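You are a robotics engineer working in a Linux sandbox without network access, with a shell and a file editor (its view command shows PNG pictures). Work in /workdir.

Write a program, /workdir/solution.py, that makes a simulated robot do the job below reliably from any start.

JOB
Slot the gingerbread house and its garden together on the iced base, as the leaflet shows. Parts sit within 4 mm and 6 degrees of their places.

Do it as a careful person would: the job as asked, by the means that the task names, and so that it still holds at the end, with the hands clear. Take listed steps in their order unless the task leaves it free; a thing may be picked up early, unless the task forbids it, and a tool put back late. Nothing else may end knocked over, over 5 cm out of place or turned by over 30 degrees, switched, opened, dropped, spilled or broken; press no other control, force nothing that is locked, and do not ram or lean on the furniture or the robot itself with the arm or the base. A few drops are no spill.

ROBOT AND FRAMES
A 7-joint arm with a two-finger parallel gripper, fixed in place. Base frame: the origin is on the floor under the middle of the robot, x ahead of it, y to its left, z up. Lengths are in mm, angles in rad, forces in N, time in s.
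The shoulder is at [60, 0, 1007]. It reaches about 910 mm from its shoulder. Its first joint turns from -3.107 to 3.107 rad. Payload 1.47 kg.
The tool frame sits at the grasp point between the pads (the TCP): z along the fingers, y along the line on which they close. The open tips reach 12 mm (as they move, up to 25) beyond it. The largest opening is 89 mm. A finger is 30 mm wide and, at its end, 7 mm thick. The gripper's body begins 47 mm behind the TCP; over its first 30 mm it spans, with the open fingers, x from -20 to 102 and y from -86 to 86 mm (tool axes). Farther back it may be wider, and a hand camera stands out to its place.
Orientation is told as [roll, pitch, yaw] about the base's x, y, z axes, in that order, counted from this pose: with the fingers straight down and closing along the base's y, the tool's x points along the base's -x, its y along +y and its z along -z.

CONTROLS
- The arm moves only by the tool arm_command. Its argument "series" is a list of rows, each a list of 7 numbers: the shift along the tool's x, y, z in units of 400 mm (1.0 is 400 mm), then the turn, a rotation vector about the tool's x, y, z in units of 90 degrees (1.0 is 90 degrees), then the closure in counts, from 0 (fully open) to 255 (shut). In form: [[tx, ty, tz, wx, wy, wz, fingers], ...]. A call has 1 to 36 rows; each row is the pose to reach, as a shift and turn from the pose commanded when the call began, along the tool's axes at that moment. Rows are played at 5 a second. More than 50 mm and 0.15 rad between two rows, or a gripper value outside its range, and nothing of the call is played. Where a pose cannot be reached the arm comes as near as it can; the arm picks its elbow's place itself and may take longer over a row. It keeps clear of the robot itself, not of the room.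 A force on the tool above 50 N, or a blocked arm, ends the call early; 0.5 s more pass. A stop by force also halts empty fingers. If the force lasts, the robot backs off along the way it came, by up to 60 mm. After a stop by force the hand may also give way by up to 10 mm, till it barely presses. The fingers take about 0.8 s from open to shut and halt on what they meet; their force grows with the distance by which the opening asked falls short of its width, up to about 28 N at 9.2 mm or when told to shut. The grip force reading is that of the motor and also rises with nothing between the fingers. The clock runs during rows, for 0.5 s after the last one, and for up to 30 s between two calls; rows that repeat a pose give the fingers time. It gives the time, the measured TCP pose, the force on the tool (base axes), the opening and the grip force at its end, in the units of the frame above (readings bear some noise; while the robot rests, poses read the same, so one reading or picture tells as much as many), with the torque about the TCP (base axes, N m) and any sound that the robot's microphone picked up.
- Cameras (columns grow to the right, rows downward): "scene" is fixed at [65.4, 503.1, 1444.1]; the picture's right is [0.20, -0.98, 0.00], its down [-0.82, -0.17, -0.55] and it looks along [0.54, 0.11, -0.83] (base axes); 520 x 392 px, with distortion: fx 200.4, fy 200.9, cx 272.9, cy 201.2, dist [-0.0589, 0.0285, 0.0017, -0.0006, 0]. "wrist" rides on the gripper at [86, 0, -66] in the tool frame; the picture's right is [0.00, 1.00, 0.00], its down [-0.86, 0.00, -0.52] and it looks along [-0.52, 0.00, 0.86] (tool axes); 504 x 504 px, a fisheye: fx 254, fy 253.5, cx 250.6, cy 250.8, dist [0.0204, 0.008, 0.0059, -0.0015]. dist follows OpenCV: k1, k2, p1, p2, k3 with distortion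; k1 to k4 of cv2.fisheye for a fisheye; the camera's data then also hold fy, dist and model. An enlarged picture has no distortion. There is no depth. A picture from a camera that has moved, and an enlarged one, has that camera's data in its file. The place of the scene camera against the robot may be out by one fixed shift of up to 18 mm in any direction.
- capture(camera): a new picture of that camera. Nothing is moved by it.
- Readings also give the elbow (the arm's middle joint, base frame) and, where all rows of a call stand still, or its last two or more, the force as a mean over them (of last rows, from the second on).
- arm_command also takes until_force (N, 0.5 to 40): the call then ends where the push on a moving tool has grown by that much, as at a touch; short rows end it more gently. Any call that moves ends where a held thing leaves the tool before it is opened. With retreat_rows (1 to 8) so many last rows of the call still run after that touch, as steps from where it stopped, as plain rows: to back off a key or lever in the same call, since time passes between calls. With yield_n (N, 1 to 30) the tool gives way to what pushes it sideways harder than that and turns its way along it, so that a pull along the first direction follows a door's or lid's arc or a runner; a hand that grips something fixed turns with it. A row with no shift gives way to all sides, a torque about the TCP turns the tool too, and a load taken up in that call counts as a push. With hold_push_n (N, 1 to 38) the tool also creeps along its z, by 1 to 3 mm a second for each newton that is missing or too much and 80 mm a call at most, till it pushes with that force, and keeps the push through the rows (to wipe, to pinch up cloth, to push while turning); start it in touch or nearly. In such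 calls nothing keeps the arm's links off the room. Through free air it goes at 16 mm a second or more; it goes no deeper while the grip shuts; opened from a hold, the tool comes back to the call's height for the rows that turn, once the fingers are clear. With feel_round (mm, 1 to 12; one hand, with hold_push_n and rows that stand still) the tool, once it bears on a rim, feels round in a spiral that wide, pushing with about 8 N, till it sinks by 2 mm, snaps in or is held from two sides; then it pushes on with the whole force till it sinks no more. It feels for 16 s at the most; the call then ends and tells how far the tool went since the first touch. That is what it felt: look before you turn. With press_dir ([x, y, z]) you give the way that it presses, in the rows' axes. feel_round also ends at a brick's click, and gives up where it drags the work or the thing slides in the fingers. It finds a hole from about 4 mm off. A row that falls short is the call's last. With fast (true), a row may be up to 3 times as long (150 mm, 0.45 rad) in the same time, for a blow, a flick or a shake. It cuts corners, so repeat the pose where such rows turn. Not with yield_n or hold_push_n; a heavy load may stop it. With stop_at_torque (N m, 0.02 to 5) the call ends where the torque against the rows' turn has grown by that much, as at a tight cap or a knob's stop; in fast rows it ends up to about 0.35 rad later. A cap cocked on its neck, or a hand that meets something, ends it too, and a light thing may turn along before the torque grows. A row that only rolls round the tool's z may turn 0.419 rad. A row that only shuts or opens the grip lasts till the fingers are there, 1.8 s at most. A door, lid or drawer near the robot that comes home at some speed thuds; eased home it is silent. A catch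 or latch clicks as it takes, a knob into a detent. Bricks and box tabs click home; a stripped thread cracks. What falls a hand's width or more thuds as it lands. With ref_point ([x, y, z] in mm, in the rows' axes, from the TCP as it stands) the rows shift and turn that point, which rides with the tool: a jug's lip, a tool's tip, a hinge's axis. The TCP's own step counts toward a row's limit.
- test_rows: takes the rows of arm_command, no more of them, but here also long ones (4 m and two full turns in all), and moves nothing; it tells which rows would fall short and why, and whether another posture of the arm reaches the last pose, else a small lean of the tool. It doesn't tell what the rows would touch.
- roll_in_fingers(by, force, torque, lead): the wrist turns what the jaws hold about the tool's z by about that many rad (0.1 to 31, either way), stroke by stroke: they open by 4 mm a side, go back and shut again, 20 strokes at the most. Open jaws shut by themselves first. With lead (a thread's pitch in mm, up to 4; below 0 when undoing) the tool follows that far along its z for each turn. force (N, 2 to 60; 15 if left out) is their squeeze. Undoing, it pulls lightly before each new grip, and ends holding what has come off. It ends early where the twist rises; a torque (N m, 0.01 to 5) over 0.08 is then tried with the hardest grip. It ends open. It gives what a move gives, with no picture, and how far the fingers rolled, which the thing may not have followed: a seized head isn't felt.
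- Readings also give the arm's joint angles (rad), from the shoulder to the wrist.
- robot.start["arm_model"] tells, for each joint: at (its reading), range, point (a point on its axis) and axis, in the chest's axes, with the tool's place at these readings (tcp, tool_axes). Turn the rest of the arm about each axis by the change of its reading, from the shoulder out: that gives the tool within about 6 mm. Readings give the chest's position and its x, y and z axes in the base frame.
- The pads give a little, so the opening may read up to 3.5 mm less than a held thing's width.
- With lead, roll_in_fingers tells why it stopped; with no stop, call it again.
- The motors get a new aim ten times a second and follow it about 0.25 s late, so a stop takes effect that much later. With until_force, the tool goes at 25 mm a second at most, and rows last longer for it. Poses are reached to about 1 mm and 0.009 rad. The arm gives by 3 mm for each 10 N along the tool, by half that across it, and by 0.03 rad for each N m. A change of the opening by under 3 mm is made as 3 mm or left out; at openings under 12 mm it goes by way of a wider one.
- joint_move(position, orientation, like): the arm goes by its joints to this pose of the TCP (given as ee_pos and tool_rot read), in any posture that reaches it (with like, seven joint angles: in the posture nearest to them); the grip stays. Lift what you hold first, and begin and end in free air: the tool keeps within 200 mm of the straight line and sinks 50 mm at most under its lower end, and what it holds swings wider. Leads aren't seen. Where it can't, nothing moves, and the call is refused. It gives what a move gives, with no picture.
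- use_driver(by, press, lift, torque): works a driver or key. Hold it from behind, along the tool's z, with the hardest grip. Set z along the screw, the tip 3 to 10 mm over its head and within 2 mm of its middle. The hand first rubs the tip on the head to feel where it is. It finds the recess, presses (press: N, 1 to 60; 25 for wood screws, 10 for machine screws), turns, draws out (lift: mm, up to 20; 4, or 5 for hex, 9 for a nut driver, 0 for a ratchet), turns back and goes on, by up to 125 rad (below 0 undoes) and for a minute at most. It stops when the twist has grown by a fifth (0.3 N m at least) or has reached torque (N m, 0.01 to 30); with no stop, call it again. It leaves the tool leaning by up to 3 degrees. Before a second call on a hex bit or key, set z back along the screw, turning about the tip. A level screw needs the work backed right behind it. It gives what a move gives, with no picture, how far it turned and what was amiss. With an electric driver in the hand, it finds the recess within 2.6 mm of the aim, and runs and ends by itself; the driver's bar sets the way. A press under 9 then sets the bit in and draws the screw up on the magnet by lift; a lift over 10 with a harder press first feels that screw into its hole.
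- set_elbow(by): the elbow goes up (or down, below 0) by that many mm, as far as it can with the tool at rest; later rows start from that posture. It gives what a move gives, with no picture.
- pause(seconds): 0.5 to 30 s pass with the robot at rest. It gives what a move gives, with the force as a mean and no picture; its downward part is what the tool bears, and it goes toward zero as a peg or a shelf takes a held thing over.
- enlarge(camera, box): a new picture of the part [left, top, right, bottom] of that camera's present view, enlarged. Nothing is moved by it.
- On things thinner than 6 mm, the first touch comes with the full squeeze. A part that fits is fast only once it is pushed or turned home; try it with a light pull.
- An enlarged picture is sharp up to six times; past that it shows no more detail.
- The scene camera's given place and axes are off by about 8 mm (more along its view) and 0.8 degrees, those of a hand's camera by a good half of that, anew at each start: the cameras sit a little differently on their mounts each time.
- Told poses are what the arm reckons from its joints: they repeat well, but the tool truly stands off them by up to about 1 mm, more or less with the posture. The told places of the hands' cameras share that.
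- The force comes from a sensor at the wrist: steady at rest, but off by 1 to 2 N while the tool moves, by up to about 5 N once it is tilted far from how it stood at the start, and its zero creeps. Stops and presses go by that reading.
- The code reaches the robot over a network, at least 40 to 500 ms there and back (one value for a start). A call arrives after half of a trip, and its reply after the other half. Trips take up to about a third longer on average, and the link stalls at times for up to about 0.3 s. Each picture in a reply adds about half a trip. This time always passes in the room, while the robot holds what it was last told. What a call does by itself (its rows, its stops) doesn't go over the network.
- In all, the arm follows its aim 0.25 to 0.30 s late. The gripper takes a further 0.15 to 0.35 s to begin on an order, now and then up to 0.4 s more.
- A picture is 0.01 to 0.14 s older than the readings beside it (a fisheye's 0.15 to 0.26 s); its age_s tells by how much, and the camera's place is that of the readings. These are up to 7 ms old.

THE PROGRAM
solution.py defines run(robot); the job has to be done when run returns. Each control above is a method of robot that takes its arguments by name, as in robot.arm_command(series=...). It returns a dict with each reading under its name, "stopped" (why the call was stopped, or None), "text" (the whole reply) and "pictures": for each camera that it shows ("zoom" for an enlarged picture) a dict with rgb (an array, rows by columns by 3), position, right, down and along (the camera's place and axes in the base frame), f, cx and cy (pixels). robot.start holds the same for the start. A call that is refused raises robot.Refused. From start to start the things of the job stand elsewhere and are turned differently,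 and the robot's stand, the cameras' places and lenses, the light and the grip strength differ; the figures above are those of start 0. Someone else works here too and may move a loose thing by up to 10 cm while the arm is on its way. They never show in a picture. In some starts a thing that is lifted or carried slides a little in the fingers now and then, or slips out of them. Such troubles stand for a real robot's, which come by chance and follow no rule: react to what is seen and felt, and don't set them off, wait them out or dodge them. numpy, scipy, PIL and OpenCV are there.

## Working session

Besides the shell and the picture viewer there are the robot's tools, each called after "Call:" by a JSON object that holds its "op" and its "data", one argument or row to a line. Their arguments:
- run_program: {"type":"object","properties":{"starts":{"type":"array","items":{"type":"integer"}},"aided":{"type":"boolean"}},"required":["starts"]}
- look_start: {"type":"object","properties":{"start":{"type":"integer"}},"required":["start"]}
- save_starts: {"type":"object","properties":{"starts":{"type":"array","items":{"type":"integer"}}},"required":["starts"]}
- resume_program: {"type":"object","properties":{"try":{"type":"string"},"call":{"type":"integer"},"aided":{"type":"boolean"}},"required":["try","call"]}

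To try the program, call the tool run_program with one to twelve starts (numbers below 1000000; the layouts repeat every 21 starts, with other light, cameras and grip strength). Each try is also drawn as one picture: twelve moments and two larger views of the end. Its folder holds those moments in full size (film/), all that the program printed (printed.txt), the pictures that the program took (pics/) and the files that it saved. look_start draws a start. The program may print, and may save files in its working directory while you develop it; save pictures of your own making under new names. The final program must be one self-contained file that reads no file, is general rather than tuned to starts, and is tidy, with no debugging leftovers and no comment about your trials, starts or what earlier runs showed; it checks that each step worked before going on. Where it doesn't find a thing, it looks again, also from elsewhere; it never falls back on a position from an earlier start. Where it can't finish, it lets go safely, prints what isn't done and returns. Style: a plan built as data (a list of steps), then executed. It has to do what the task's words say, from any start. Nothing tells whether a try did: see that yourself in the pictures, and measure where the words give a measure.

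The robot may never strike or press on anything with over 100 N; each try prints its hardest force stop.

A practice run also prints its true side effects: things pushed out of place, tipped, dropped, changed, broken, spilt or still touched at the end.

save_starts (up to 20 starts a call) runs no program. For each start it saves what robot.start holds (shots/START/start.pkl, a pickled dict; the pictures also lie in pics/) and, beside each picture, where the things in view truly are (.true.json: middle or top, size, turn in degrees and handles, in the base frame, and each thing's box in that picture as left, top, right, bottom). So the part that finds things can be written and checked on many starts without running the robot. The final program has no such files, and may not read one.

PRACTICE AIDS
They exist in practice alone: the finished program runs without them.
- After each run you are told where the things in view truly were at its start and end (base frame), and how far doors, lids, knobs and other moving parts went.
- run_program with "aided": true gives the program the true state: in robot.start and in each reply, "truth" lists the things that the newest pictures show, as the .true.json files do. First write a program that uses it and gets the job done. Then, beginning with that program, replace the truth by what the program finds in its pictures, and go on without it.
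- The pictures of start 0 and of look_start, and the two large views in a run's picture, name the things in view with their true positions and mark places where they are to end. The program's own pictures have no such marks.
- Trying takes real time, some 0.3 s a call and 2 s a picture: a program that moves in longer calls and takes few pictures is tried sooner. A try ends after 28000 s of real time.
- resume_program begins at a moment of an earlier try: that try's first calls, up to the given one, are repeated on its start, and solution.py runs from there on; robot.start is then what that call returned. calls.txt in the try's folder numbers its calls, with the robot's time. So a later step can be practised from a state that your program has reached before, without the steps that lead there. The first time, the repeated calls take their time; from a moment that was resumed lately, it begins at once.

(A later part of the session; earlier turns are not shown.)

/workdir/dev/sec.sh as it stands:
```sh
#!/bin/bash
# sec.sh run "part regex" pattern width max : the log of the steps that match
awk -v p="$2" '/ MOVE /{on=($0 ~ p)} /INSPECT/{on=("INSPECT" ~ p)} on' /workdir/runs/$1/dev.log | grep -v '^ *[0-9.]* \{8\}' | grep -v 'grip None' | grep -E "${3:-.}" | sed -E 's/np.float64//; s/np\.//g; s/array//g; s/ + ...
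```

```bash
cd /workdir && cat src/50_arm.py; ls runs | tr '\n' ' ' | tail -c 1500; for r in $(ls runs | grep -E "start(6|9|27|30|48|51)$" | tail -6); do echo == $r; dev/sec.sh $r "roof" "MOVE|grip|closed|DONE|TROUBLE|SHORT|PROBE" 130 14; done
```

```text
# ---------------------------------------------------------------------------------------------
# The arm
# ---------------------------------------------------------------------------------------------

FINGERS_DOWN = pose(np.diag([-1.0, 1.0, -1.0]))


class Trouble(Exception):
    """A step didn't go as planned."""


class Kinematics:
    """Forward and inverse kinematics, for many postures at once."""

    def __init__(self, start):
        model = start["arm_model"]
        chest = pose(np.array(start["chest axes"]).T, start["chest position"])
        self.zero = np.array(model["at"])
        self.low, self.high = np.array(model["range"]).T + [[0.15], [-0.15]]
        self.low[0], self.high[0] = -2.3, 2.3
        self.points = carry(chest, model["point"])
        self.axes = unit(np.array(model["axis"]) @ chest[:3, :3].T)
        self.tool = pose(Rotation.from_matrix(chest[:3, :3] @ np.array(model["tool_axes"]).T).as_matrix(),
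                         carry(chest, model["tcp"]))

    def forward(self, joints):
        """The tool's pose in each posture, and a point on each joint's axis with its direction."""
        turns = Rotation.from_rotvec((self.axes * (joints - self.zero)[..., None]).reshape(-1, 3))
        turns = turns.as_matrix().reshape(-1, 7, 3, 3)
        R, t = np.tile(np.eye(3), (len(joints), 1, 1)), np.zeros((len(joints), 3))
        points, axes = [], []
        for k in range(7):
            points.append(R @ self.points[k] + t)
            axes.append(R @ self.axes[k])
            R = R @ turns[:, k]
            t = points[-1] - R @ self.points[k]
        moves = np.tile(np.eye(4), (len(joints), 1, 1))
        moves[:, :3, :3], moves[:, :3, 3] = R, t
        return moves @ self.tool, np.stack(points, 1), np.stack(axes, 1)

    def solve(self, poses, joints):
        """Postures for the poses, found from the given ones, and by how much each misses."""
        for k in range(30):
            tools, points, axes = self.forward(joints)
            tcp = tools[:, :3, 3]
            turns = Rotation.from_matrix(poses[:, :3, :3] @ tools[:, :3, :3].transpose(0, 2, 1)).as_rotvec()
            error = np.concatenate([poses[:, :3, 3] - tcp, 200 * turns], 1)
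            miss = np.linalg.norm(error, axis=1)
            loose = ((joints > self.low) & (joints < self.high)) | (k % 4 == 0)
            J = np.concatenate([np.cross(axes, tcp[:, None] - points), 200 * axes], 2)
            J *= (loose * (1, 1, 0.3, 1, 1, 1, 1))[..., None]
            damped = J.transpose(0, 2, 1) @ J + (20 + 5 * miss)[:, None, None] * np.eye(6)
            step = (J @ np.linalg.solve(damped, error[..., None]))[..., 0] * (1, 1, 0.3, 1, 1, 1, 1)
            step *= np.minimum(1, 0.6 / (np.abs(step).max(1, keepdims=True) + 1e-9))
            joints = np.clip(joints + step, self.low, self.high)
        return joints, miss

    def outward(self, point):
        return unit((point - self.points[1]) * (1, 1, 0))

    def swivel(self, joints):
        """How far the elbow is swung away from its highest place."""
        shoulder, elbow, wrist = self.forward(joints[None])[1][0, 1::2]
        upright, arm = (unit(np.cross(wrist - shoulder, v)) for v in (Z, elbow - shoulder))
        return np.arccos(np.clip(upright @ arm, -1, 1))

    def stretch(self, poses):
        """How far the wrist has to be from the shoulder, at least, for each pose."""
        wrist = carry(inverse(self.tool), self.points[5])
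        shoulder = ((self.points[1] - poses[..., :3, 3])[..., None, :] @ poses[..., :3, :3])[..., 0, :]
        return np.hypot(np.linalg.norm(shoulder[..., :2], axis=-1) - np.hypot(*wrist[:2]), shoulder[..., 2] - wrist[2])

    def strain(self, poses):
        """What it costs to reach that far, or that near: infinite where out of reach."""
        stretch = self.stretch(poses)
        cost = 4 * ramp(stretch, 610, 645) ** 2 + 10 * ramp(-stretch, -340, -210) ** 2
        return np.where((stretch > 210) & (stretch < 642), cost, np.inf)

    def postures(self, poses):
        """The elbow-up posture for each pose, and how awkward it is: infinite where out of reach.

        A wrist that is all but straight may flip over, so such poses count as out of reach.
        """
        poses = np.reshape(poses, (-1, 4, 4))
        seeds = np.tile([0, 0.3, 0, 1.6, 0, 1.2, 0], (len(poses), 3, 1))
        seeds[..., 0] = bearing(self.outward(poses[:, :3, 3]).T)[:, None]
        seeds[..., 6] = (-2.1, 0, 2.1)
        joints, miss = self.solve(poses.repeat(3, 0), seeds.reshape(-1, 7))
        awkward = (2 * ramp(np.abs(joints[:, 6]), 2.5, 2.9) + 7 * ramp(-joints[:, 5], -0.6, -0.15) ** 2
                   + 4 * ramp(np.abs(joints[:, 4]), 1.0, 2.0) + joints[:, 2] ** 2)
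        sound = (miss < 2) & (joints[:, 5] > 0.15) & (np.abs(joints[:, 4]) < 2)
        awkward = np.where(sound, awkward, np.inf).reshape(-1, 3) + self.strain(poses)[:, None]
        return joints.reshape(-1, 3, 7)[np.arange(len(poses)), awkward.argmin(1)], awkward.min(1)


def tool_turn(yaw, lean=0.0, towards=0.0):
    """The tool with its camera side to the bearing yaw and its fingers leaning towards another."""
    return turn((np.sin(towards), -np.cos(towards), 0), lean) @ turn(Z, yaw + np.pi) @ FINGERS_DOWN


def yaw_and_lean(T):
    """Splits the tool's turn into a yaw and a lean that follows it, as a rotation vector."""
    lean = unit(np.cross(-Z, T[:3, 2])) * np.arccos(np.clip(-T[2, 2], -1, 1))
    return bearing((turn(lean, -1) @ T)[:3, 0]), lean


def steps_through(poses, step, swing):
    """The poses after the first, filled in and thinned out to even steps of at most that size."""
    moves = np.array([between(A, B) for A, B in zip(poses, poses[1:])])
    sizes = np.maximum(np.linalg.norm(moves[:, :3], axis=1) / step, np.linalg.norm(moves[:, 3:], axis=1) / swing)
    ends = np.cumsum(sizes + 1e-9)
    steps = []
    for along in np.linspace(0, ends[-1], int(np.ceil(ends[-1])) + 1)[1:]:
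        k = min(np.searchsorted(ends, along), len(ends) - 1)
        steps.append(poses[k] @ twist(moves[k] * (1 - (ends[k] - along) / (sizes[k] + 1e-9))))
    return steps


class Arm:
    """Commands the robot and keeps its latest readings.

    Rows count from the pose last commanded, about which the readings scatter. That pose, the aim,
    is reckoned from the rows sent and from the mean of the readings since the last long move. The
    hand camera's pictures tell the tool's pose a little differently, and all poses go by them.
    """

    def __init__(self, robot):
        self.robot, self.kinematics, self.tool = robot, Kinematics(robot.start), Frame(np.eye(4))
        self.offset = np.eye(4)
        self.take(robot.start)
        self.closure = self.counts(self.opening)

    @property
    def pose(self):
        return self.tool.local

    def take(self, reply, aim=None):
        angles, position = reply["tool_rot"], reply["ee_pos"]
        self.reading = pose(Rotation.from_euler("xyz", angles).as_matrix(), position) @ FINGERS_DOWN
        self.tool.local = self.reading @ self.offset
        self.wrench = np.array([reply["ft_force"], 1000 * np.array(reply["ft_torque"])])
        self.joints, self.opening = np.array(reply["joint angles"]), reply["gripper_width"]
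        self.stopped, self.grip_force = reply.get("stopped"), reply["grip_force"]
        if aim is None or self.stopped or apart(aim, self.aim)[0] > 20 or apart(aim, self.pose)[0] > 2:
            self.aim, self.readings = self.pose, 1
        else:
            self.readings = min(self.readings + 1, 4)
            self.aim = aim @ twist(between(aim, self.pose) / self.readings)

    def sighted(self, T):
        """Takes up the tool's pose as a picture tells it."""
        offset = inverse(self.reading) @ T
        self.aim, self.offset, self.tool.local = self.aim @ inverse(self.offset) @ offset, offset, T

    @staticmethod
    def counts(opening):
        return int(np.interp(opening, [0, 22.4, 30, 47.3, 88.8], [255, 190, 170, 120, 0]))

    def send(self, poses, **options):
        """One call with a row for each pose. Tells whether nothing stopped it."""
        scale = np.r_[[400] * 3, [np.pi / 2] * 3]
        rows = [(between(self.aim, T) / scale).tolist() + [self.closure] for T in poses]
        self.take(self.robot.arm_command(series=rows, **options), poses[-1])
        return not self.stopped

    def follow(self, poses, step=36.0, swing=0.12, **options):
        """Goes through the poses and comes to rest. Tells whether it got to the last one."""
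        poses = list(poses)
        while poses:
            poses = steps_through([self.aim] + poses, step, swing)
            far = [apart(self.aim, T)[1] > 2.6 or apart(self.aim, T)[0] > 395 for T in poses[:34]] + [True]
            rows, poses = poses[:far.index(True)], poses[far.index(True):]
            if not self.send(rows + rows[-1:] * (0 if poses else 2), **options):
                return False
            if apart(self.pose, rows[-1])[0] > 8:
                return False
        return True

    def settle(self, T, away):
        """Goes to a pose close by. The arm ignores tiny steps, so it comes to it from a little way off."""
        aside = shift(*(2.5 * away)) @ T @ turn(T[:3, :3].T @ away, 1.25 * DEG)
        return self.send(steps_through([self.aim, aside], 8, 0.05) + [aside, T, T, T])

    def fingers(self, opening):
        self.closure = self.counts(opening)
        aim, readings = self.aim, self.readings
        if self.send([aim]):
            self.aim, self.readings = aim, readings

    def holds(self, width):
        """Tells whether the fingers press on something of about that width."""
        return self.grip_force > 1 and max(3, width - 4.5) < self.opening < width + 2.5 and "left" not in str(self.stopped)

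    def raise_elbow(self):
        with suppress(self.robot.Refused):
            self.take(self.robot.set_elbow(by=300))

    def is_tangled(self):
        joints = self.joints
        return joints[5] < 0.1 or np.abs(joints[[0, 4]]).max() > 2.45 or self.kinematics.swivel(joints) > 1.1

    def jump(self, T, joints):
        """Goes to the pose by the joints. Tells whether it got there."""
        angles = Rotation.from_matrix((T @ FINGERS_DOWN)[:3, :3]).as_euler("xyz")
        try:
            self.take(self.robot.joint_move(position=T[:3, 3].tolist(), orientation=angles.tolist(),
                                            like=joints.tolist()))
        except self.robot.Refused:
            return False
        return apart(self.pose, T)[0] < 5

    def sweep(self, start, goal, windings):
        """Poses round the robot from the start to the goal, with whole turns added to the tool's yaw."""
        centre = self.kinematics.points[1] * (1, 1, 0)
        ends = []
        for T in (start, goal):
            x, y, z = T[:3, 3] - centre
            yaw, lean = yaw_and_lean(T)
            ends.append([np.hypot(x, y), np.arctan2(y, x), z, yaw, *lean])
        ends[1][3] = ends[0][3] + wrap(ends[1][3] - ends[0][3]) + 2 * np.pi * windings
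        return [spot(*(centre + (radius * np.cos(angle), radius * np.sin(angle), z))) @ turn(lean, 1) @ tool_turn(yaw)
                for radius, angle, z, yaw, *lean in np.linspace(*ends, 25)]

    def windings(self, goal, joints):
        """The whole turns to add to the tool's yaw, so that the wrist ends as in that posture."""
        yaws = np.unwrap([yaw_and_lean(T)[0] for T in self.kinematics.forward(np.linspace(self.joints, joints, 30))[0]])
        return round((yaws[-1] - yaws[0] - wrap(yaw_and_lean(goal)[0] - yaw_and_lean(self.pose)[0])) / (2 * np.pi))


002_start0 003_start0 004_start0 005_start0 006_start0 007_start0 008_start0 009_start1 010_start7 011_start0 011_start1 012_start0 012_start7 013_start1 013_start10 013_start2 013_start3 013_start4 013_start5 013_start6 013_start8 014_start0 014_start2 014_start3 014_start4 014_start5 014_start8 015_start2 015_start4 015_start5 015_start8 016_start0 016_start2 016_start4 016_start5 017_start2 018_start2 019_start2 020_start0 020_start4 020_start5 020_start8 021_start0 022_start4 023_start4 024_start0 025_start0 025_start8 026_start4 026_start8 027_start8 028_start8 029_start8 030_start8 031_start8 032_start0 032_start1 032_start2 032_start3 032_start4 032_start5 032_start6 032_start7 033_start0 033_start1 033_start3 033_start5 033_start6 033_start7 034_start0 034_start1 034_start5 034_start7 035_start0 035_start1 035_start3 035_start4 036_start4 036_start6 037_start1 037_start3 037_start5 037_start7 038_start21 038_start22 038_start23 038_start24 038_start25 038_start26 038_start27 038_start28 038_start29 039_start42 039_start44 039_start45 039_start46 039_start48 039_start49 039_start50 039_start52 040_start64 040_start65 040_start66 040_start69 040_start70 040_start71 040_start72 040_start73 == 013_start6
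== 032_start6
 819.0 MOVE left roof panel
 819.0 grip (([ 0., -5., 33.]), ([0., 1., 0.]), 'lean 0 40 cost 8.1', 'w', (18.0), 'to', ([-36., 40., 70.])) 2.5s
 837.2 closed 17.6 F 3.1 joints [-0.34 0.28 0.09 2.25 -0.06 0.62 -0.14]
 861.9 PROBE [0. 0.] at [ 0.24 0.22 -1.67 0.08 0.08 -0.13] F [ 1. -0.1 1.51] end -0.0
 868.4 DONE left roof panel [-0. -0.86 -0.85 -0.14 -0.66 -0.12]
 868.4 MOVE right roof panel
 868.4 grip (([ 0., -2., 38.]), ([ 0. , 0.9, -0.3]), 'lean 20 44 cost 10.9', 'w', (18.0), 'to', ([36., 40., 70.])) 0.4s
 881.5 closed 17.6 F 2.1 joints [-0.29 0.6 -0.19 1.69 -0.03 1.18 -0.38]
 889.2 SHORT [ 1.35 -3.4 -0.62 -0.13 -0.1 -0.3 ] [-0.18 -0.63 0.69 2.97 -0.84 0.34 -0.2 ] allow a turn about the tool's z of: [0.5
 905.6 PROBE [0. 0.] at [-0.13 0.14 -1.9 0. 0.2 0.13] F [ 0.27 -0.1 0.95] end -0.0
 913.2 DONE right roof panel [-0.03 -0.1 0.06 0.14 -1.01 -0.16]
== 033_start6
== 036_start6
== 038_start27
 529.8 MOVE left roof panel
 529.8 grip (([ 0., -5., 33.]), ([0., 1., 0.]), 'lean 0 40 cost 8.1', 'w', (18.0), 'to', ([-36., 40., 70.])) 1.9s
 543.8 closed 17.2 F 9.9 joints [-0.09 0.28 -0.16 2.25 0.07 0.61 -0.24]
 550.0 TROUBLE the arm didn't get through
 606.0 grip (([ 0., 0., 33.]), ([ 0., -1., 0.]), 'lean 0 40 cost 7.9', 'w', (18.0), 'to', ([-36., 40., 70.])) 0.1s
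 621.6 closed 17.2 F 8.6 joints [-0.61 0.33 0.45 2.22 -0.24 0.64 0.44]
 645.8 PROBE [0. 0.] at [ 0.01 0.22 -1.2 -0.13 -0.22 -0.04] F [-1.03 0.2 1.23] end 0.0
 652.0 DONE left roof panel [ 0.2 0.22 -0.83 -0.47 0.88 0.46] rounds 3
 652.0 MOVE right roof panel
 652.0 grip (([ 0., -2., 38.]), ([ 0. , 0.9, -0.3]), 'lean 20 44 cost 10.8', 'w', (18.0), 'to', ([36., 40., 70.])) 0.4s
 665.1 closed 17.2 F 9.0 joints [-0.58 0.6 0.16 1.69 -0.22 1.2 -0.25]
 692.4 PROBE [0. 0.] at [ 0.89 0.69 1.46 0.06 -0.31 0.01] F [ 0.87 -0.1 -0.21] end -0.0
 698.7 DONE right roof panel [ 0.34 0.14 -0.43 0.24 -1.02 -0.29] rounds 1
== 039_start48
 570.8 MOVE left roof panel
 570.8 grip (([ 0., -5., 33.]), ([0., 1., 0.]), 'lean 0 40 cost 8.1', 'w', (18.0), 'to', ([-36., 40., 70.])) 2.6s
 586.2 closed 17.2 F 7.5 joints [-0.17 0.28 -0.08 2.24 0.05 0.62 -0.21]
 611.4 PROBE [0. 0.] at [-0.05 -0.24 -1.1 -0.08 0.06 -0.16] F [-0.66 -0.21 1.08] end 0.0
 618.2 DONE left roof panel [ 0.26 0.75 -1.57 -0.38 -1.45 0.17] rounds 1
 618.2 MOVE right roof panel
 618.2 grip (([ 0., -2., 38.]), ([ 0. , 0.9, -0.3]), 'lean 20 44 cost 10.8', 'w', (18.0), 'to', ([36., 40., 70.])) 0.6s
 632.4 closed 17.2 F 7.5 joints [-0.18 0.62 -0.33 1.7 0.06 1.17 -0.43]
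 640.0 SHORT [-2.2 -2.46 -0.02 -0.03 -0.19 0.08] [ 0.02 -0.54 0.46 2.94 -1.05 0.45 -0.06] llow a turn about the tool's z of: [1.74
 656.8 PROBE [0. 0.] at [ 0.41 -0.06 -1.15 0.12 -0.01 -0.02] F [ 0.72 -0.1 0.7 ] end -0.0
 663.4 DONE right roof panel [-0.25 0.7 -0.25 0.62 -0.45 -0.03] rounds 1
```

```bash
cd /workdir && cat dev/t57.py; cat dev/t56.py | head -50; cat src/20_shapes.py | sed -n 1,126p
```

```text
exec(open('/workdir/dev/rec.py').read().split("def rec_case")[0])
def state_scene(run,t):
    S=[s for s in pickle.load(open(f'/workdir/runs/{run}/states.pkl','rb')) if s['t']<=t+.05][-1]
    sc=Scene.__new__(Scene); sc.mover=FakeMover(); sc.mover.kinematics=Kinematics(S['start'])
    sc.table=Body('table',TABLE,np.eye(4)); sc.leaflet=Body('leaflet',LEAFLET,np.eye(4)); sc.boards={k:Body(k,s[0],np.eye(4)) for k,s in BOARDS.items()}; sc.base=sc.boards['base']
    sc.parts=[Part(s,np.eye(4)) for s in PLAN]; named={b.name:b for b in sc.parts+list(sc.boards.values())+[sc.table,sc.leaflet]}; sc.bodies=[]
    for n,T,p in S['bodies']: named[n].put(T)
    for n,T,p in S['bodies']: named[n].put(T,named.get(p)); sc.bodies.append(named[n])
    return sc
if __name__=='__main__':
    sc=state_scene('039_start52',1872.8); pl=Planner(sc); p=sc.parts[2]; K=sc.mover.kinematics
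    print(show(sc,p,pl.best(p,pl.own_places(p))))
    print(show(sc,p,pl.best(p,[Place(p.pose,sc.base,9)])))
    grips,widths,c=grips_of(p.kind); others=[b for b in sc.bodies if b is not p]
    g=grips[(widths==30)&(lean_of(p.pose@grips)<66*DEG)]; H=hand(40)[1]
    for T in (p.pose,p.home(sc.base)):
        a=stubbing(T@g,30,others,1.5)==0; b=clearance(H,T@g,others,6)>1.5; q,w=K.postures(T@g)
        print(len(g),a.sum(),b.sum(),(a&b).sum(),(w<99).sum(),(a&b&(w<99)).sum())
        for k in np.flatnonzero(a&b)[:12]: print('   ',g[k][:3,3].round(),g[k][:3,0].round(1),'%.0f'%(lean_of(T@g[k])/DEG),q[k],w[k])
exec(open('/workdir/dev/lay.py').read())
for i in map(int,sys.argv[1:]):
    sc=fake_scene(i); pl=Planner(sc); K=sc.mover.kinematics; out=[]
    b=Builder.__new__(Builder); b.scene=sc; b.kinematics=K; sc.parts[5].put(shift(2000,0,0))
    def drag(board,goal): out.append('drag %s'%(between(board.pose,goal)[[0,1,5]]*(1,1,57)).round()); board.local=goal
    b.drag=drag; b.draw_rack_near()
    for p in sc.parts:
        if p.kind is not SNOWMEN:
            tr=pl.best(p,pl.own_places(p))
            if tr is None: out.append('%s NONE'%p.name)
            else:
                q=K.postures(np.array([p.pose@tr.grip,tr.place.goal()@tr.grip]))[0]
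                if tr.cost>8: out.append('%s c%.0f w%.0f lean %.0f/%.0f q4 %.1f/%.1f q6 %.1f/%.1f'%(p.name,tr.cost,tr.width,lean_of(p.pose@tr.grip)/DEG,lean_of(tr.place.goal()@tr.grip)/DEG,*q[:,3],*q[:,5]))
        p.put(sc.base.pose@p.step.place,sc.base)
    print(i,'base r %.0f yaw-out %.0f'%(np.hypot(*(sc.base.position[:2]-[60,0])),wrap(bearing(sc.base.pose[:,1])-bearing(K.outward(sc.base.position)))/DEG),' | '.join(out),flush=True)
# ---------------------------------------------------------------------------------------------
# The kit, and the hand
# ---------------------------------------------------------------------------------------------

BROWN, CHOCOLATE, DARK_GREEN, LIGHT_GREEN, RED, WHITE, MINT, ORANGE, PINK, INK, PLAIN = range(11)
BLACK = CHOCOLATE

THICK = 6.0
TAB = 13.0
PLAY = 1.2
BOARD = 20.0
DEPTH = 9.0
STOCK_DEPTH = 11.0
SLOPE = 40 * DEG
UPRIGHT = turn(X, np.pi / 2)
SIDEWAYS = pose(np.c_[Y, Z, X])


def plate(colour, half):
    """A flat part that stands on the origin, along x."""
    return Shape(prism(colour, mirrored(half), -THICK / 2, THICK / 2, frame=UPRIGHT))


def slot(length, x, y):
    return rectangle(length + 1.6, THICK + PLAY, x, y)


def slot_across(length, x, y):
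    return rectangle(THICK + PLAY, length + 1.6, x, y)


def iced_base():
    holes = [slot(30, 0, -12), circle(12.25, -112, 70), slot(120, 0, 0), slot(120, 0, 80)]
    for side in (-1, 1):
        holes += [slot_across(112, 45 * side, 40), slot(70, 78 * side, -94), circle(4.5, 34 * side, -58),
                  slot(30, 102 * side, -35), slot_across(30, 102 * side, -35)]
    return Shape(prism(WHITE, rectangle(268, 218, corner=15), -DEPTH, 0, holes, spacing=2, rims_only=True),
                 prism(PLAIN, rectangle(280, 230), -BOARD - 1, -DEPTH, spacing=5),
                 *(prism(BROWN, circle(8, 0, -32 - 21 * k), -0.5, 0.3) for k in range(4)))


def parts_rack():
    holes = [slot(30, 0, -235)] + [slot(length, side * x, y) for side in (-1, 1) for length, x, y in (
        (120, 66, 0), (112, 66, -60), (30, 34, -120), (30, 100, -120), (70, 66, -180))]
    outline = rectangle(272, 300, 0, -115, 12)
    return Shape(prism(WHITE, outline, -STOCK_DEPTH, 0, holes, spacing=3, rims_only=True),
                 prism(PLAIN, outline, -BOARD, -STOCK_DEPTH, spacing=8))


def chocolate_door():
    def arch(radius, foot):
        return np.r_[[(radius, foot)], circle(radius, 0, 34, 9, 0, np.pi), [(-radius, foot)]]

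    outline, icing = np.r_[[(13.8, 0)], arch(15, 1.2), [(-13.8, 0)]], np.r_[arch(11.8, 11), arch(10.2, 11)[::-1]]
    return Shape(prism(CHOCOLATE, outline, -THICK / 2, THICK / 2, frame=UPRIGHT),
                 *(prism(WHITE, icing, y, y + 0.5, frame=UPRIGHT) for y in (-3.1, 2.6)), gloss=0.3, clarity=0.8)


def candy_cane():
    shaft = [(3.7, z) for z in np.linspace(0, 52, 14)]
    solids = [lathe(PLAIN, shaft[::13], sides=16)]
    solids += [lathe(RED, shaft[k:k + 2], sides=16, spacing=1.1) for k in range(1, 13, 2)]
    crook = np.r_[circle(9, 9, 52, 8, np.pi, 0), [(18, 48)]]
    for colour, start, end in zip([RED, WHITE] * 4, crook, crook[1:]):
        frame = shift(start[0], 0, start[1]) @ turn(Y, np.arctan2(*(end - start)))
        solids.append(lathe(colour, [(4, 0), (4, np.linalg.norm(end - start))], frame, 16, 1.1))
    return Shape(*solids, clarity=0.55)


def sugar_snowman():
    return Shape(
        lathe(WHITE, [(11.5, 0), (11.5, 10), (14, 12.5), (15, 16.5), (14.2, 21.5), (12, 26), (9.5, 29)]),
        lathe(RED, [(10.2, 29), (10.8, 30.5), (10.2, 32)]),
        lathe(WHITE, [(9, 32), (10.6, 35), (11, 38), (10.4, 41.5), (8.5, 45)]),
        lathe(CHOCOLATE, [(11.7, 45), (11.7, 47)]),
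        lathe(CHOCOLATE, [(7, 47), (7, 57)]),
        lathe(ORANGE, [(1.3, 10), (1.3, 15)], shift(z=38) @ UPRIGHT, 12, 0.7), gloss=0.7)


TREE = [(15, 0), (15, 12), (27, 12), (16.7, 31), (22.7, 31), (12.3, 49), (17.4, 49)]
WALL = plate(BROWN, [(56, 0), (56, 62), (45, 62), (43.6, 59), (43.6, 31), (36.4, 31), (36.4, 59), (35, 62)])
GABLE = plate(BROWN, [(40, 0), (41.4, 3), (41.4, 32), (48.6, 32), (48.6, 3), (50, 0), (60, 0), (60, 58), (40.2, 74.6),
                      (45.3, 80.6), (46, 83.9), (38.3, 90.3), (35, 89.2), (30.2, 83), (0, 108.3)])
FENCE = plate(BROWN, [(33.8, 0), (35, 1.2), (35, 29.6), (28, 36.4), (21, 29.5), (14, 36.4), (7, 29.5), (0, 36.4)])
DARK_TREE = plate(DARK_GREEN, TREE + [(6.7, 66), (5, 66), (3.6, 63), (3.6, 33)])
LIGHT_TREE = plate(LIGHT_GREEN, [(3.6, 34.6), (3.6, 3), (5, 0)] + TREE + [(0, 76)])
ROOF = Shape(prism(BROWN, rectangle(90, 124), 0, THICK, [rectangle(16, 8.4, 0, y) for y in (-40, 40)]),
             lathe(RED, [(9, 6), (9, 16), (7.5, 20.5), (4.5, 23), (0.5, 24)]))
CHIMNEY = Shape(prism(BROWN, mirrored([(0, 11.5), (14.8, 0), (14.8, 38)]), -13, 13, frame=UPRIGHT),
                prism(WHITE, rectangle(31.4, 27.2, corner=1.5), 38, 40))
DOOR = chocolate_door()
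CANE = candy_cane()
SNOWMAN = sugar_snowman()
BASE = iced_base()
RACK = parts_rack()
TRAY = Shape(prism(MINT, rectangle(271, 300, 0, -68, 12), -BOARD, 0, [circle(4.5, x, -113) for x in (-95.7, -35.7)],
                   spacing=3, rims_only=True))
LEANING = turn(X, 60 * DEG)
LEAFLET = Shape(prism(PLAIN, rectangle(430, 305, 0, 150), -4, 4, frame=LEANING, spacing=4),
                prism(PLAIN, rectangle(430, 150, 0, 75), 0, 3, spacing=8))
TABLE = Shape(prism(PLAIN, rectangle(3000, 3000), -40, 0, spacing=3000))


def fingertip(opening):
    return np.interp(opening, [22, 47, 70, 89], [25, 23.5, 19, 12])


@lru_cache(maxsize=None)
def hand(opening):
    """The gripper, the hand camera and the wrist, in the tool frame."""
    pad, tip = opening / 2, fingertip(opening)
    knuckle = np.interp(opening, [0, 22, 47, 89], [53, 62, 73, 86])
    solids = [prism(BLACK, mirrored([(22, -45), (26, -52), (38, -110), (38, -165)]), -54, 54, frame=UPRIGHT, spacing=3),
              prism(BLACK, rectangle(24, 30, -47), -125, -82, spacing=3),
              lathe(BLACK, [(46, -300), (46, -165)], spacing=6)]
    for side in (-1, 1):
        links = [(pad + 1, tip - 40), (pad + 16, tip - 38), (pad + 22, tip - 44), (knuckle - 6, tip - 62),
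                 (knuckle, tip - 68), (knuckle, tip - 80), (pad + 1, tip - 80)]
        solids += [prism(BLACK, rectangle(30, 7, 0, side * (pad + 3.5)), tip - 40, tip, spacing=3),
                   prism(BLACK, rectangle(20, 7, 0, side * (pad + 10.5)), tip - 45, tip - 8, spacing=3),
                   prism(BLACK, np.multiply(links, (side, 1)), -18, 18, frame=SIDEWAYS, spacing=3)]
    camera = prism(BLACK, [(30, -135), (30, -100), (74, -66), (100, -62), (111, -75), (111, -110)], -18, 18,
                   frame=UPRIGHT, spacing=3)
    return Shape(*solids), Shape(*solids, camera)
```

```bash
cd /workdir && dev/sec.sh 040_start72 "roof" "MOVE|grip|closed|DONE|TROUBLE|SHORT|PROBE|STOP|examined|RECOG" 150 60
```

```text
 468.3 MOVE left roof panel
 468.3 grip (([ 2., -1., 38.]), ([ 0.7, -0.4, -0.5]), 'lean 30 20 cost 18.2', 'w', (18.0), 'to', ([-36., 40., 70.])) 3.0s
 481.8 TROUBLE the left roof panel isn't where it was
 498.2 examined False [ 110.5 -179. 0.2 28. -33.1 -77.1] TRUE [-16.3 -23.6 -0.4] yaw 0.8 tilt 0
 519.9 RECOGNISE (True_, True_) [605. 293. 768.] [577.1 287. 772.4] [0.01 0. 1. ] TRUE [-0.7 0.6 -0.4] yaw 0.0 tilt 0
 549.4 examined True [ 89.6 -168.4 -17.2 27.8 -33.2 -76.3] TRUE [-1.4 1.5 -0.5] yaw -0.1 tilt 0
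 574.5 examined True [-0.6 -0.2 0.2 0.2 -0.1 1. ] TRUE [ 1.5 -0.6 -1.2] yaw -0.7 tilt 0
 588.3 examined True [-49.8 323.8 -3.1 -0.7 0.8 99.7] TRUE [-0.2 -1.1 0.4] yaw -0.4 tilt 2
 588.3 grip (([ 2., -1., 38.]), ([ 0.7, -0.4, -0.5]), 'lean 30 20 cost 18.2', 'w', (18.0), 'to', ([-36., 40., 70.])) 0.5s
 601.4 closed 17.5 F 6.1 joints [ 0.6 0.64 -0.31 1.73 0.9 0.98 1.05]
 625.3 PROBE [0. 0.] at [ 0.21 0.38 9.01 -0.11 0.02 0.05] F [-0.53 0.24 2.54] end 0.0
 626.5 STOP  5: the held thing left the tool; the commanded pose is [-0.6, -0.4, -0.2] w 13.9
 626.5 TROUBLE the left roof panel slipped out
 642.0 examined False [-0. 0. -0. 0. 0. 0.] 
 663.9 RECOGNISE (True_, True_) [500. 356. 768.] [467.1 410. 805.2] [0.88 0. 0.47] TRUE [ 0.1 -0.4 1.5] yaw -0.4 tilt 59
 688.4 examined True [-44.9 2.5 -2.8 -3.3 -21.4 -2.8] TRUE [0.2 0.3 0.8] yaw -0.6 tilt 59
 702.6 examined True [-0.3 1.6 -0.2 0.8 0.6 -7.9] TRUE [ 0.7 -1. -0.7] yaw 8.3 tilt 0
 710.7 examined True [-0.6 -0.4 0.3 -0.1 -0. 0.1] TRUE [ 1.3 0.1 -1.3] yaw 0.2 tilt 0
 727.3 examined True [ -28.1 -265.9 -2.8 0.8 0.3 -79.5] TRUE [-1.6 -0.6 0.1] yaw -1.2 tilt 2
 734.6 examined True [-50.1 324.4 -2.9 -0.7 0.8 99.8] TRUE [-0.2 -1.2 0.2] yaw -0.5 tilt 2
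 734.6 grip (([14., -4., 33.]), ([ 0.5, -0.1, -0.9]), 'lean 13 23 cost 18.4', 'w', (18.0), 'to', ([-36., 40., 70.])) 0.2s
 752.2 closed 16.8 F 5.7 joints [ 0.55 0.67 0.41 1.54 -0.51 1.13 -2.41]
 769.0 PROBE [0. 0.] at [ 0.1 -0.13 8.27 -0.17 -0.22 0.13] F [-0.01 0.24 1.83] end 0.0
 781.9 STOP  7: forcee [-0.3, 0.2, 0.4] w 17.2
 781.9 PROBE [-0.6 1. ] at [-0.42 0.74 3.58 0.12 0.06 0.23] F [ 0.46 -0.32 0.92] end 0.0
 789.5 examined False [-0. 0. -0. -0. -0. 0.] TRUE [-0.4 1.7 3.4] yaw -1.9 tilt 40
 789.5 TROUBLE the left roof panel isn't where it was put
 810.7 examined True [ 0.2 -0. 4.8 -6.1 -1.9 -0.4] TRUE [-0. 1.5 -1.1] yaw -1.5 tilt 40
 810.7 grip (([ 0., 11., 35.]), ([ 0. , 0.6, -0.8]), 'lean 65 60 cost 16.8', 'w', (18.0), 'to', ([-36., 40., 70.])) 0.2s
 834.6 closed 17.2 F 6.9 joints [0.31 0.94 0.18 1.23 0.74 1.7 1.66]
 854.5 STOP  14: force [0.9, 0.5, 0.6] w 17.5
 854.5 PROBE [0. 0.] at [ 0.5 0.51 -1.22 -0.12 -0.2 -0.22] F [ 0.52 -0.57 1.26] end -0.0
 861.0 examined True [-0. 1.2 -0.2 0.1 -0.1 0.1] TRUE [ 0.2 -0.6 -0.5] yaw -0.9 tilt 40
 861.0 DONE left roof panel [-0. 0. 0. 0. 0. 0.] rounds 6
 861.0 MOVE right roof panel
 861.0 grip (([ 0., -3., 36.]), ([ 0. , -0.9, -0.3]), 'lean 20 44 cost 16.3', 'w', (18.0), 'to', ([36., 40., 70.])) 0.1s
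 882.5 closed 17.2 F 6.4 joints [ 0.31 0.69 -0.04 1.67 0.4 0.51 2.31]
 895.3 STOP  18: the held thing left the tool; the commanded pose is [-0.3, 0.0, -0.1] w 13.9
 895.3 TROUBLE the arm didn't get through
 910.7 RECOGNISE (False_, False_) [417. 306. 768.] [416.9 306.2 991.1] [-0.64 -0.01 0.77] 
 951.0 RECOGNISE (False_, False_) [378. 400. 768.] [416.9 306.2 991.1] [-0.64 -0.01 0.77] 
 976.1 RECOGNISE (True_, False_) [603. 200. 768.] [758.5 19.7 803.4] [-0.31 -0.3 0.9 ] 
 992.8 RECOGNISE (True_, False_) [759. 20. 803.] [ 588.4 -196.4 774. ] [0.3 0.19 0.93] 
1012.0 RECOGNISE (True_, False_) [ 588. -196. 774.] [ 703.8 -324. 770.3] [-0.31 0.18 0.94] 
1048.1 RECOGNISE (True_, False_) [170. 681. 768.] [ 49.6 879.9 771.5] [-0.15 -0.43 -0.89] 
1077.3 RECOGNISE (True_, False_) [ 50. 880. 772.] [ 41.2 897.6 794.2] [-0.27 0.31 -0.91] 
1100.1 RECOGNISE (True_, False_) [ 41. 898. 794.] [-114. 909. 763.2] [ 0.4 -0.06 0.91] 
1124.5 SHORT [-2.67 1.63 1.76 0.02 -0.24 0.06] [ 0.7 0.53 -0.14 1.67 0.24 0.52 0.64] llow a turn about the tool's z of: [2.793, -4.363] chest position
1140.5 RECOGNISE (True_, False_) [ 698. -156. 768.] [835.2 -97.2 794.8] [ 0.73 -0.68 -0. ] 
1160.5 RECOGNISE (True_, False_) [835. -97. 795.] [918.9 -36.6 805.8] [-0.89 -0.47 0. ] 
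1185.9 RECOGNISE (True_, False_) [919. -37. 806.] [1081.4 71.7 789.7] [-0.9 0.43 -0.01] 
1217.5 RECOGNISE (True_, False_) [950. 68. 768.] [974.7 73.4 811.2] [0.56 0.75 0.35] 
1237.0 RECOGNISE (True_, False_) [975. 73. 811.] [981.5 -74.6 835.8] [ 0.29 0.19 -0.94] 
1259.3 RECOGNISE (False_, False_) [982. -75. 836.] [981.5 -74.6 835.8] [ 0.29 0.19 -0.94] 
1299.6 RECOGNISE (True_, False_) [-186. 736. 768.] [-188.4 865.9 765.3] [-0.65 0.14 -0.75] 
1319.0 RECOGNISE (True_, False_) [-188. 866. 765.] [-200.3 870.5 770.1] [-0.72 -0.17 -0.67] 
1341.6 RECOGNISE (True_, False_) [-200. 870. 770.] [-159.5 891.3 767.2] [-0.63 -0.14 -0.76] 
1361.6 STOP  5: the arm was blocked (arm near the robot's body); the [0.1, 0.4, 0.6] w 28.1
1361.6 TROUBLE the arm didn't get through
1374.0 RECOGNISE (True_, False_) [-290. 820. 768.] [-253.4 870.2 785.3] [ 0.07 0.94 -0.34] 
```

```bash
cd /workdir && cat > dev/dropstats.py <<'E'
import glob,re,sys,collections
picks=collections.Counter(); drops=collections.Counter()
for d in sorted(glob.glob('/workdir/runs/0*_start*')):
    n=int(d.split('/')[-1][:3])
    if n<int(sys.argv[1]): continue
    try: L=open(d+'/dev.log').read().split('\n')
    except: continue
    cur=None; ev=[]; closed=None; k=0
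    for l in L:
        m=re.match(r'\s*([\d.]+) MOVE (.*)',l)
        if m: cur=m[2].replace('left ','').replace('right ','').replace('back ','').replace('front ','')
        m=re.match(r'\s*([\d.]+)\s+closed ([\d.]+) F ([\d.]+)',l)
        if m: picks[cur]+=1; closed=(float(m[1]),m[2],m[3]); k+=1
        if 'left the tool' in l and closed:
            t=float(l.split()[0]); drops[cur]+=1; ev.append('%s#%d +%.0fs F%s'%(cur,k,t-closed[0],closed[2]))
    print(d.split('/')[-1],k,ev)
for p in picks: print(p,picks[p],drops[p])
E
python3 dev/dropstats.py 32; ls runs/040_start72 | grep -v fit | head -20; grep -rl "broken\|dent" runs/*/printed.txt runs/*/*.txt 2>/dev/null | head
```

```text
032_start0 28 ['snowman#6 +7s F17.0', 'roof panel#8 +2s F2.5', 'roof panel#10 +5s F2.7']
032_start1 20 []
032_start2 16 ['side wall#3 +4s F9.8']
032_start3 20 ['roof panel#8 +1s F27.7']
032_start4 25 ['candy cane#20 +3s F27.8', 'fence#24 +6s F26.3']
032_start5 22 []
032_start6 21 ['gable#5 +4s F20.5']
032_start7 21 []
033_start0 8 []
033_start1 8 []
033_start3 8 []
033_start5 8 []
033_start6 5 []
033_start7 8 []
034_start0 31 []
034_start1 31 []
034_start5 32 []
034_start7 31 []
035_start0 28 ['candy cane#16 +5s F27.9']
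035_start1 17 []
035_start3 18 []
035_start4 14 ['side wall#3 +4s F26.7']
036_start4 31 ['side wall#3 +6s F6.4', 'side wall#4 +7s F6.9', 'snowman#9 +2s F26.7', 'light tree half#20 +148s F12.6']
036_start6 18 ['gable#6 +11s F21.1', 'side wall#6 +1011s F21.1', 'door#12 +17s F21.3']
037_start1 1 []
037_start3 1 []
037_start5 2 []
037_start7 0 []
038_start21 22 ['gable#4 +7s F22.1', 'chimney#11 +7s F10.4', 'light tree half#16 +6s F22.6']
038_start22 22 ['side wall#2 +7s F26.3', 'snowman#8 +6s F26.0', 'light tree half#16 +7s F26.1']
038_start23 18 ['gable#5 +7s F22.9', 'light tree half#10 +7s F23.3', 'candy cane#13 +7s F24.2', 'fence#16 +2s F22.6']
038_start24 13 ['gable#5 +6s F26.4']
038_start25 22 ['side wall#3 +6s F20.4', 'dark tree half#13 +7s F20.2', 'fence#20 +6s F20.1']
038_start26 21 ['side wall#1 +7s F26.7', 'roof panel#9 +4s F7.4', 'dark tree half#14 +6s F27.2', 'candy cane#19 +6s F27.8']
038_start27 22 ['door#3 +6s F22.3', 'roof panel#8 +6s F9.9', 'light tree half#14 +6s F22.5']
038_start28 10 ['gable#6 +7s F25.9']
038_start29 20 ['side wall#2 +6s F26.2', 'door#4 +7s F26.8', 'dark tree half#12 +7s F27.0']
039_start42 19 ['gable#4 +6s F27.1', 'candy cane#14 +6s F27.8', 'fence#18 +4s F26.3']
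039_start44 17 ['gable#5 +7s F26.4']
039_start45 5 ['gable#5 +6s F20.7']
039_start46 21 ['gable#5 +7s F26.9', 'candy cane#17 +7s F28.1']
039_start48 21 ['gable#4 +6s F26.2', 'candy cane#18 +7s F27.6']
039_start49 22 ['gable#6 +7s F26.4', 'candy cane#17 +6s F27.9']
039_start50 23 ['gable#5 +7s F20.4', 'candy cane#15 +7s F20.9']
039_start52 24 ['gable#6 +6s F26.5', 'gable#7 +11s F13.2', 'candy cane#20 +7s F28.1', 'candy cane#21 +21s F27.6']
040_start64 21 ['snowman#7 +3s F22.5']
040_start65 20 []
040_start66 18 []
040_start69 14 ['door#3 +5s F21.2', 'roof panel#8 +6s F4.7', 'roof panel#14 +3s F5.5']
040_start70 21 []
040_start71 17 []
040_start72 10 ['roof panel#7 +25s F6.1', 'roof panel#10 +13s F6.4']
040_start73 20 ['candy cane#15 +11s F28.8']
side wall 95 9
door 48 4
gable 93 15
snowman 48 4
roof panel 76 9
chimney 27 1
dark tree half 79 3
light tree half 77 5
candy cane 129 12
fence 66 4
None 198 0
calls.txt
dev.log
film
film.png
looks.pkl
pics
printed.txt
solution.py
states.pkl
```

```bash
cd /workdir && grep -h -o "ROOFS = Kind.*\|squeeze=[^,)]*" runs/0{08,12,16,20,25,32}_start0/solution.py | sort | uniq -c | head -30; grep -n -i "dent\|soft\|crush" runs/0*/solution.py | grep -v "indent\|identity\|confiden\|student" | awk -F: '{print $3}' | sort | uniq -c; ls notes* dev/*.md 2>/dev/null; sed -n 150,200p dev/hooks.py; dev/sec.sh 032_start3 "roof" "MOVE|grip|closed|DONE|TROUBLE|STOP" 150 12
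```

```text
      2 ROOFS = Kind(ROOF, BROWN, EITHER_WAY, round_about([13], 18))
      1 ROOFS = Kind(ROOF, EITHER_WAY, round_about([13], 18, [0]) + round_about([13], 18, range(15, 180, 15), 9), AS_IS,
      1 ROOFS = Kind(ROOF, EITHER_WAY, round_about([13], 18, [0]), 2.4, (0.05, 0.05, 4))
      1 ROOFS = Kind(ROOF, EITHER_WAY, round_about([13], 18, [0]), 2.4, window=(2, 0.8), wobble=(0.05, 0.05, 4))
      1 squeeze=2.0
      1 squeeze=3
      3 squeeze=4.6
      3 squeeze=FIRMLY
     21                     if self.identify(part, point)
     75                 if self.identify(part, point)
     99         return ramp(hue, low - soft, low) * ramp(-hue, -high - soft, -high) * ramp(strength, 0.6 * least, least)
      7     Gingerbread dents, so the fingers are told to close only by the squeeze past a part's width.
     96     def identify(self, part, point)
     99     def tinted(low, high, least, soft=5)
     63     squeeze
def _restore(self):
    sc = self.scene; named = {b.name: b for b in sc.parts + list(sc.boards.values()) + [sc.table, sc.leaflet]}
    for k, (T, g) in STATE['cams'].items(): sc.eyes.cameras[k].local, sc.eyes.cameras[k].gains = T, g
    for n, T, p in STATE['bodies']: named[n].put(T)
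    for n, T, p in STATE['bodies']:
        named[n].put(T, named.get(p)); sc.know(named[n])
if 'STATE' in globals(): Builder.prepare = _restore

def _work_on(self):
    """as work_off, but goes on after a step has failed"""
    P = self.scene.parts; failed = DEV.setdefault('failed', [])
    needs = {3: (0, 1), 4: (0, 1), 6: (0, 1, 3, 4), 7: (0, 1, 3, 4), 8: (0, 1, 3, 4, 6, 7), 11: (9,), 12: (10,)}
    while undone := [p for k, p in enumerate(P) if not self.sits(p) and k not in failed and k in DEV.get('only', range(17)) and not set(needs.get(k, ())) & set(failed)]:
        part = max(undone, key=lambda part: part.rides_on(self.arm.tool)); part.rounds += 1
        if part.rounds > self.ROUNDS:
            LOG('FAILED', part.name); print('FAILED', part.name); failed.append(P.index(part))
            if part.rides_on(self.arm.tool): self.withdraw()
        else: self.advance(part)
    LOG('INSPECT')
Builder.work_off = _work_on
Builder.ROUNDS = 10
_insp = Builder.inspect
Builder.inspect = lambda s, p: p in s.scene.bodies and (p.parent or s.sits(p)) and _insp(s, p)

class _TimeUp(BaseException): pass
DEV['limit'] = 2300
_take3 = Arm.take
def _take4(self, reply, aim=None):
    _take3(self, reply, aim)
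    if DEV['t'] > DEV['limit'] + (STATE['t'] if 'STATE' in globals() and 't' in STATE else 0): raise _TimeUp()
Arm.take = _take4
_run3 = run
def run(robot):
    try: _run3(robot)
    except _TimeUp: LOG('TIME UP'); print('TIME UP')
 561.8 MOVE left roof panel
 561.8 grip (([ 0., -5., 33.]), ([0., 1., 0.]), 'lean 0 40 cost 8.1', 'w', (18.0), 'to', ([-36., 40., 70.])) 2.6s
 581.4 closed 15.8 F 27.7 joints [ 0.26 0.83 0.18 1.33 -0.16 0.99 -0.35]
 582.1 STOP  1: the held thing left the tool; the commanded pose is [0.7, -0.1, -0.8] w 16.9
 582.1 TROUBLE the left roof panel didn't come up
 618.3 STOP  10: force [0.3, 0.1, 0.6] w 17.3
 634.0 TROUBLE the left roof panel isn't where it was put
 716.3 TROUBLE no grip suits the left roof panel
 750.6 TROUBLE no grip suits the left roof panel
 787.7 TROUBLE no grip suits the left roof panel
 825.4 TROUBLE no grip suits the left roof panel
 868.8 TROUBLE no grip suits the left roof panel
```

```bash
cd /workdir && dev/sec.sh 040_start73 "left candy" "MOVE|grip|closed|DONE|TROUBLE|SHORT|PROBE|STOP|examined|RECOG|held|SLID|SOUND" 170 70
```

```text
 864.9 MOVE left candy cane
 864.9 grip (([12., 0., 72.]), ([-1. , 0. , 0.2]), 'lean 12 10 cost 4.2', 'w', (8.0), 'to', ([-34., -58., -9.])) 4.4s
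 885.3 closed 8.0 F 28.8 joints [ 0.33 0.43 -0.18 1.9 0.29 0.96 -2.42]
 896.6 STOP  11: the held thing left the tool; the commanded pose is [0.1, -0.5, 0.1] w 0.0
 896.6 TROUBLE the arm didn't get through
 912.5 examined False [-0. 0. 0. -0. 0. -0.] TRUE [-14.4 -0.8 -11.6] yaw -89.1 tilt 90
 935.9 RECOGNISE (True_, True_) [424. 266. 769.] [384.6 307.4 774.4] [ 1. 0.03 -0.02] TRUE [-1.4 -0.7 1.3] yaw 41.3 tilt 90
 967.7 examined True [ 28.5 -0.3 14. 1. -91.5 1.1] TRUE [-1.4 0.3 1.2] yaw -88.2 tilt 90
 982.1 examined True [ 0.6 1.1 0. -0.1 -0.2 0.5] TRUE [-0.2 0.3 -0.8] yaw -0.6 tilt 0
 991.5 examined True [-0.1 -0.3 0.5 0.2 0.2 -1.4] TRUE [ 0.8 -0.3 -1.7] yaw 1.2 tilt 0
 991.5 SLIDE plan None
 991.5 TROUBLE no grip suits the left candy cane
1006.6 RECOGNISE (True_, True_) [385. 308. 769.] [384.8 307.2 774.6] [ 1. 0.03 -0.01] TRUE [-1.7 -0.7 0.9] yaw 20.0 tilt 90
1035.4 examined True [ 27.5 1. 14.1 1.7 -90.4 -1.1] TRUE [-2.7 -0. 0.6] yaw 13.5 tilt 90
1052.3 examined True [-0.3 0.1 0.3 0.3 -0. -1.3] TRUE [ 0.7 -0.3 -1.6] yaw 1.3 tilt 0
1062.3 examined True [ 0. 1.3 -0.1 -0.2 -0.1 0. ] 
1078.8 examined True [-0.5 -0.2 -0.4 -0. -0.2 -0.7] TRUE [ 1.4 0.8 -0.4] yaw 0.5 tilt 0
1094.3 examined True [ 0.2 -0.5 -0.3 0.1 -1. 0.9] TRUE [-0. 0.3 -0.4] yaw -1.0 tilt 0
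1124.0 examined True [ 0.9 -0.3 -0.1 -0.1 -0.2 0.2] TRUE [ 0.2 -1.3 -0.7] yaw -0.3 tilt 0
1124.0 SLIDE plan None
1124.0 TROUBLE no grip suits the left candy cane
1141.2 RECOGNISE (True_, True_) [386. 307. 769.] [385. 307.2 774.8] [ 1. 0.03 -0.01] TRUE [-1.9 -0.6 0.9] yaw 12.0 tilt 90
1173.5 examined True [ 27.4 0.7 13.9 1.9 -90.3 -0.9] TRUE [-2.5 -0.1 0.6] yaw 11.9 tilt 90
1190.9 examined True [-0.2 0.3 0.3 0.5 -0. -2.1] TRUE [ 0.7 -0.4 -1.6] yaw 2.0 tilt 0
1204.6 examined True [-0.3 -0.4 -0.1 -0.1 0.1 0. ] TRUE [-0.4 0.1 -0.6] yaw -0.2 tilt 0
1204.6 SLIDE plan None
1204.6 TROUBLE no grip suits the left candy cane
1222.3 RECOGNISE (True_, True_) [386. 307. 769.] [384.8 307.4 774.3] [ 1. 0.01 -0.02] TRUE [-1.3 -0.5 1.2] yaw 69.0 tilt 90
1254.4 examined True [ 27.5 0.5 13.6 1.3 -90.7 -0.4] TRUE [-2. -0.2 0.7] yaw 36.1 tilt 90
1271.9 examined True [-0.3 0. 0.3 0.2 -0. -1.5] TRUE [ 1. -0.3 -1.6] yaw 1.3 tilt 0
1287.7 examined True [-0.3 -0. -0.2 0.3 0.2 0.5] TRUE [-0.4 0. -0.6] yaw -0.6 tilt 0
1287.7 SLIDE plan None
1287.7 TROUBLE no grip suits the left candy cane
1303.6 RECOGNISE (True_, True_) [385. 307. 769.] [385. 306.9 774.2] [ 1. 0.02 -0.01] TRUE [-1.3 -0.8 0.6] yaw 27.2 tilt 90
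1333.6 examined True [ 27.4 0.5 14.1 1.7 -90.5 -0.8] TRUE [-2.7 -0.2 0.6] yaw 17.6 tilt 90
1351.0 examined True [-0.3 0.1 0.3 0.2 -0. -1.3] TRUE [ 0.7 -0.3 -1.5] yaw 1.2 tilt 0
1366.9 examined True [-0.3 -0.3 -0.1 -0. 0.1 0.1] TRUE [-0.2 -0.1 -0.6] yaw -0.3 tilt 0
```

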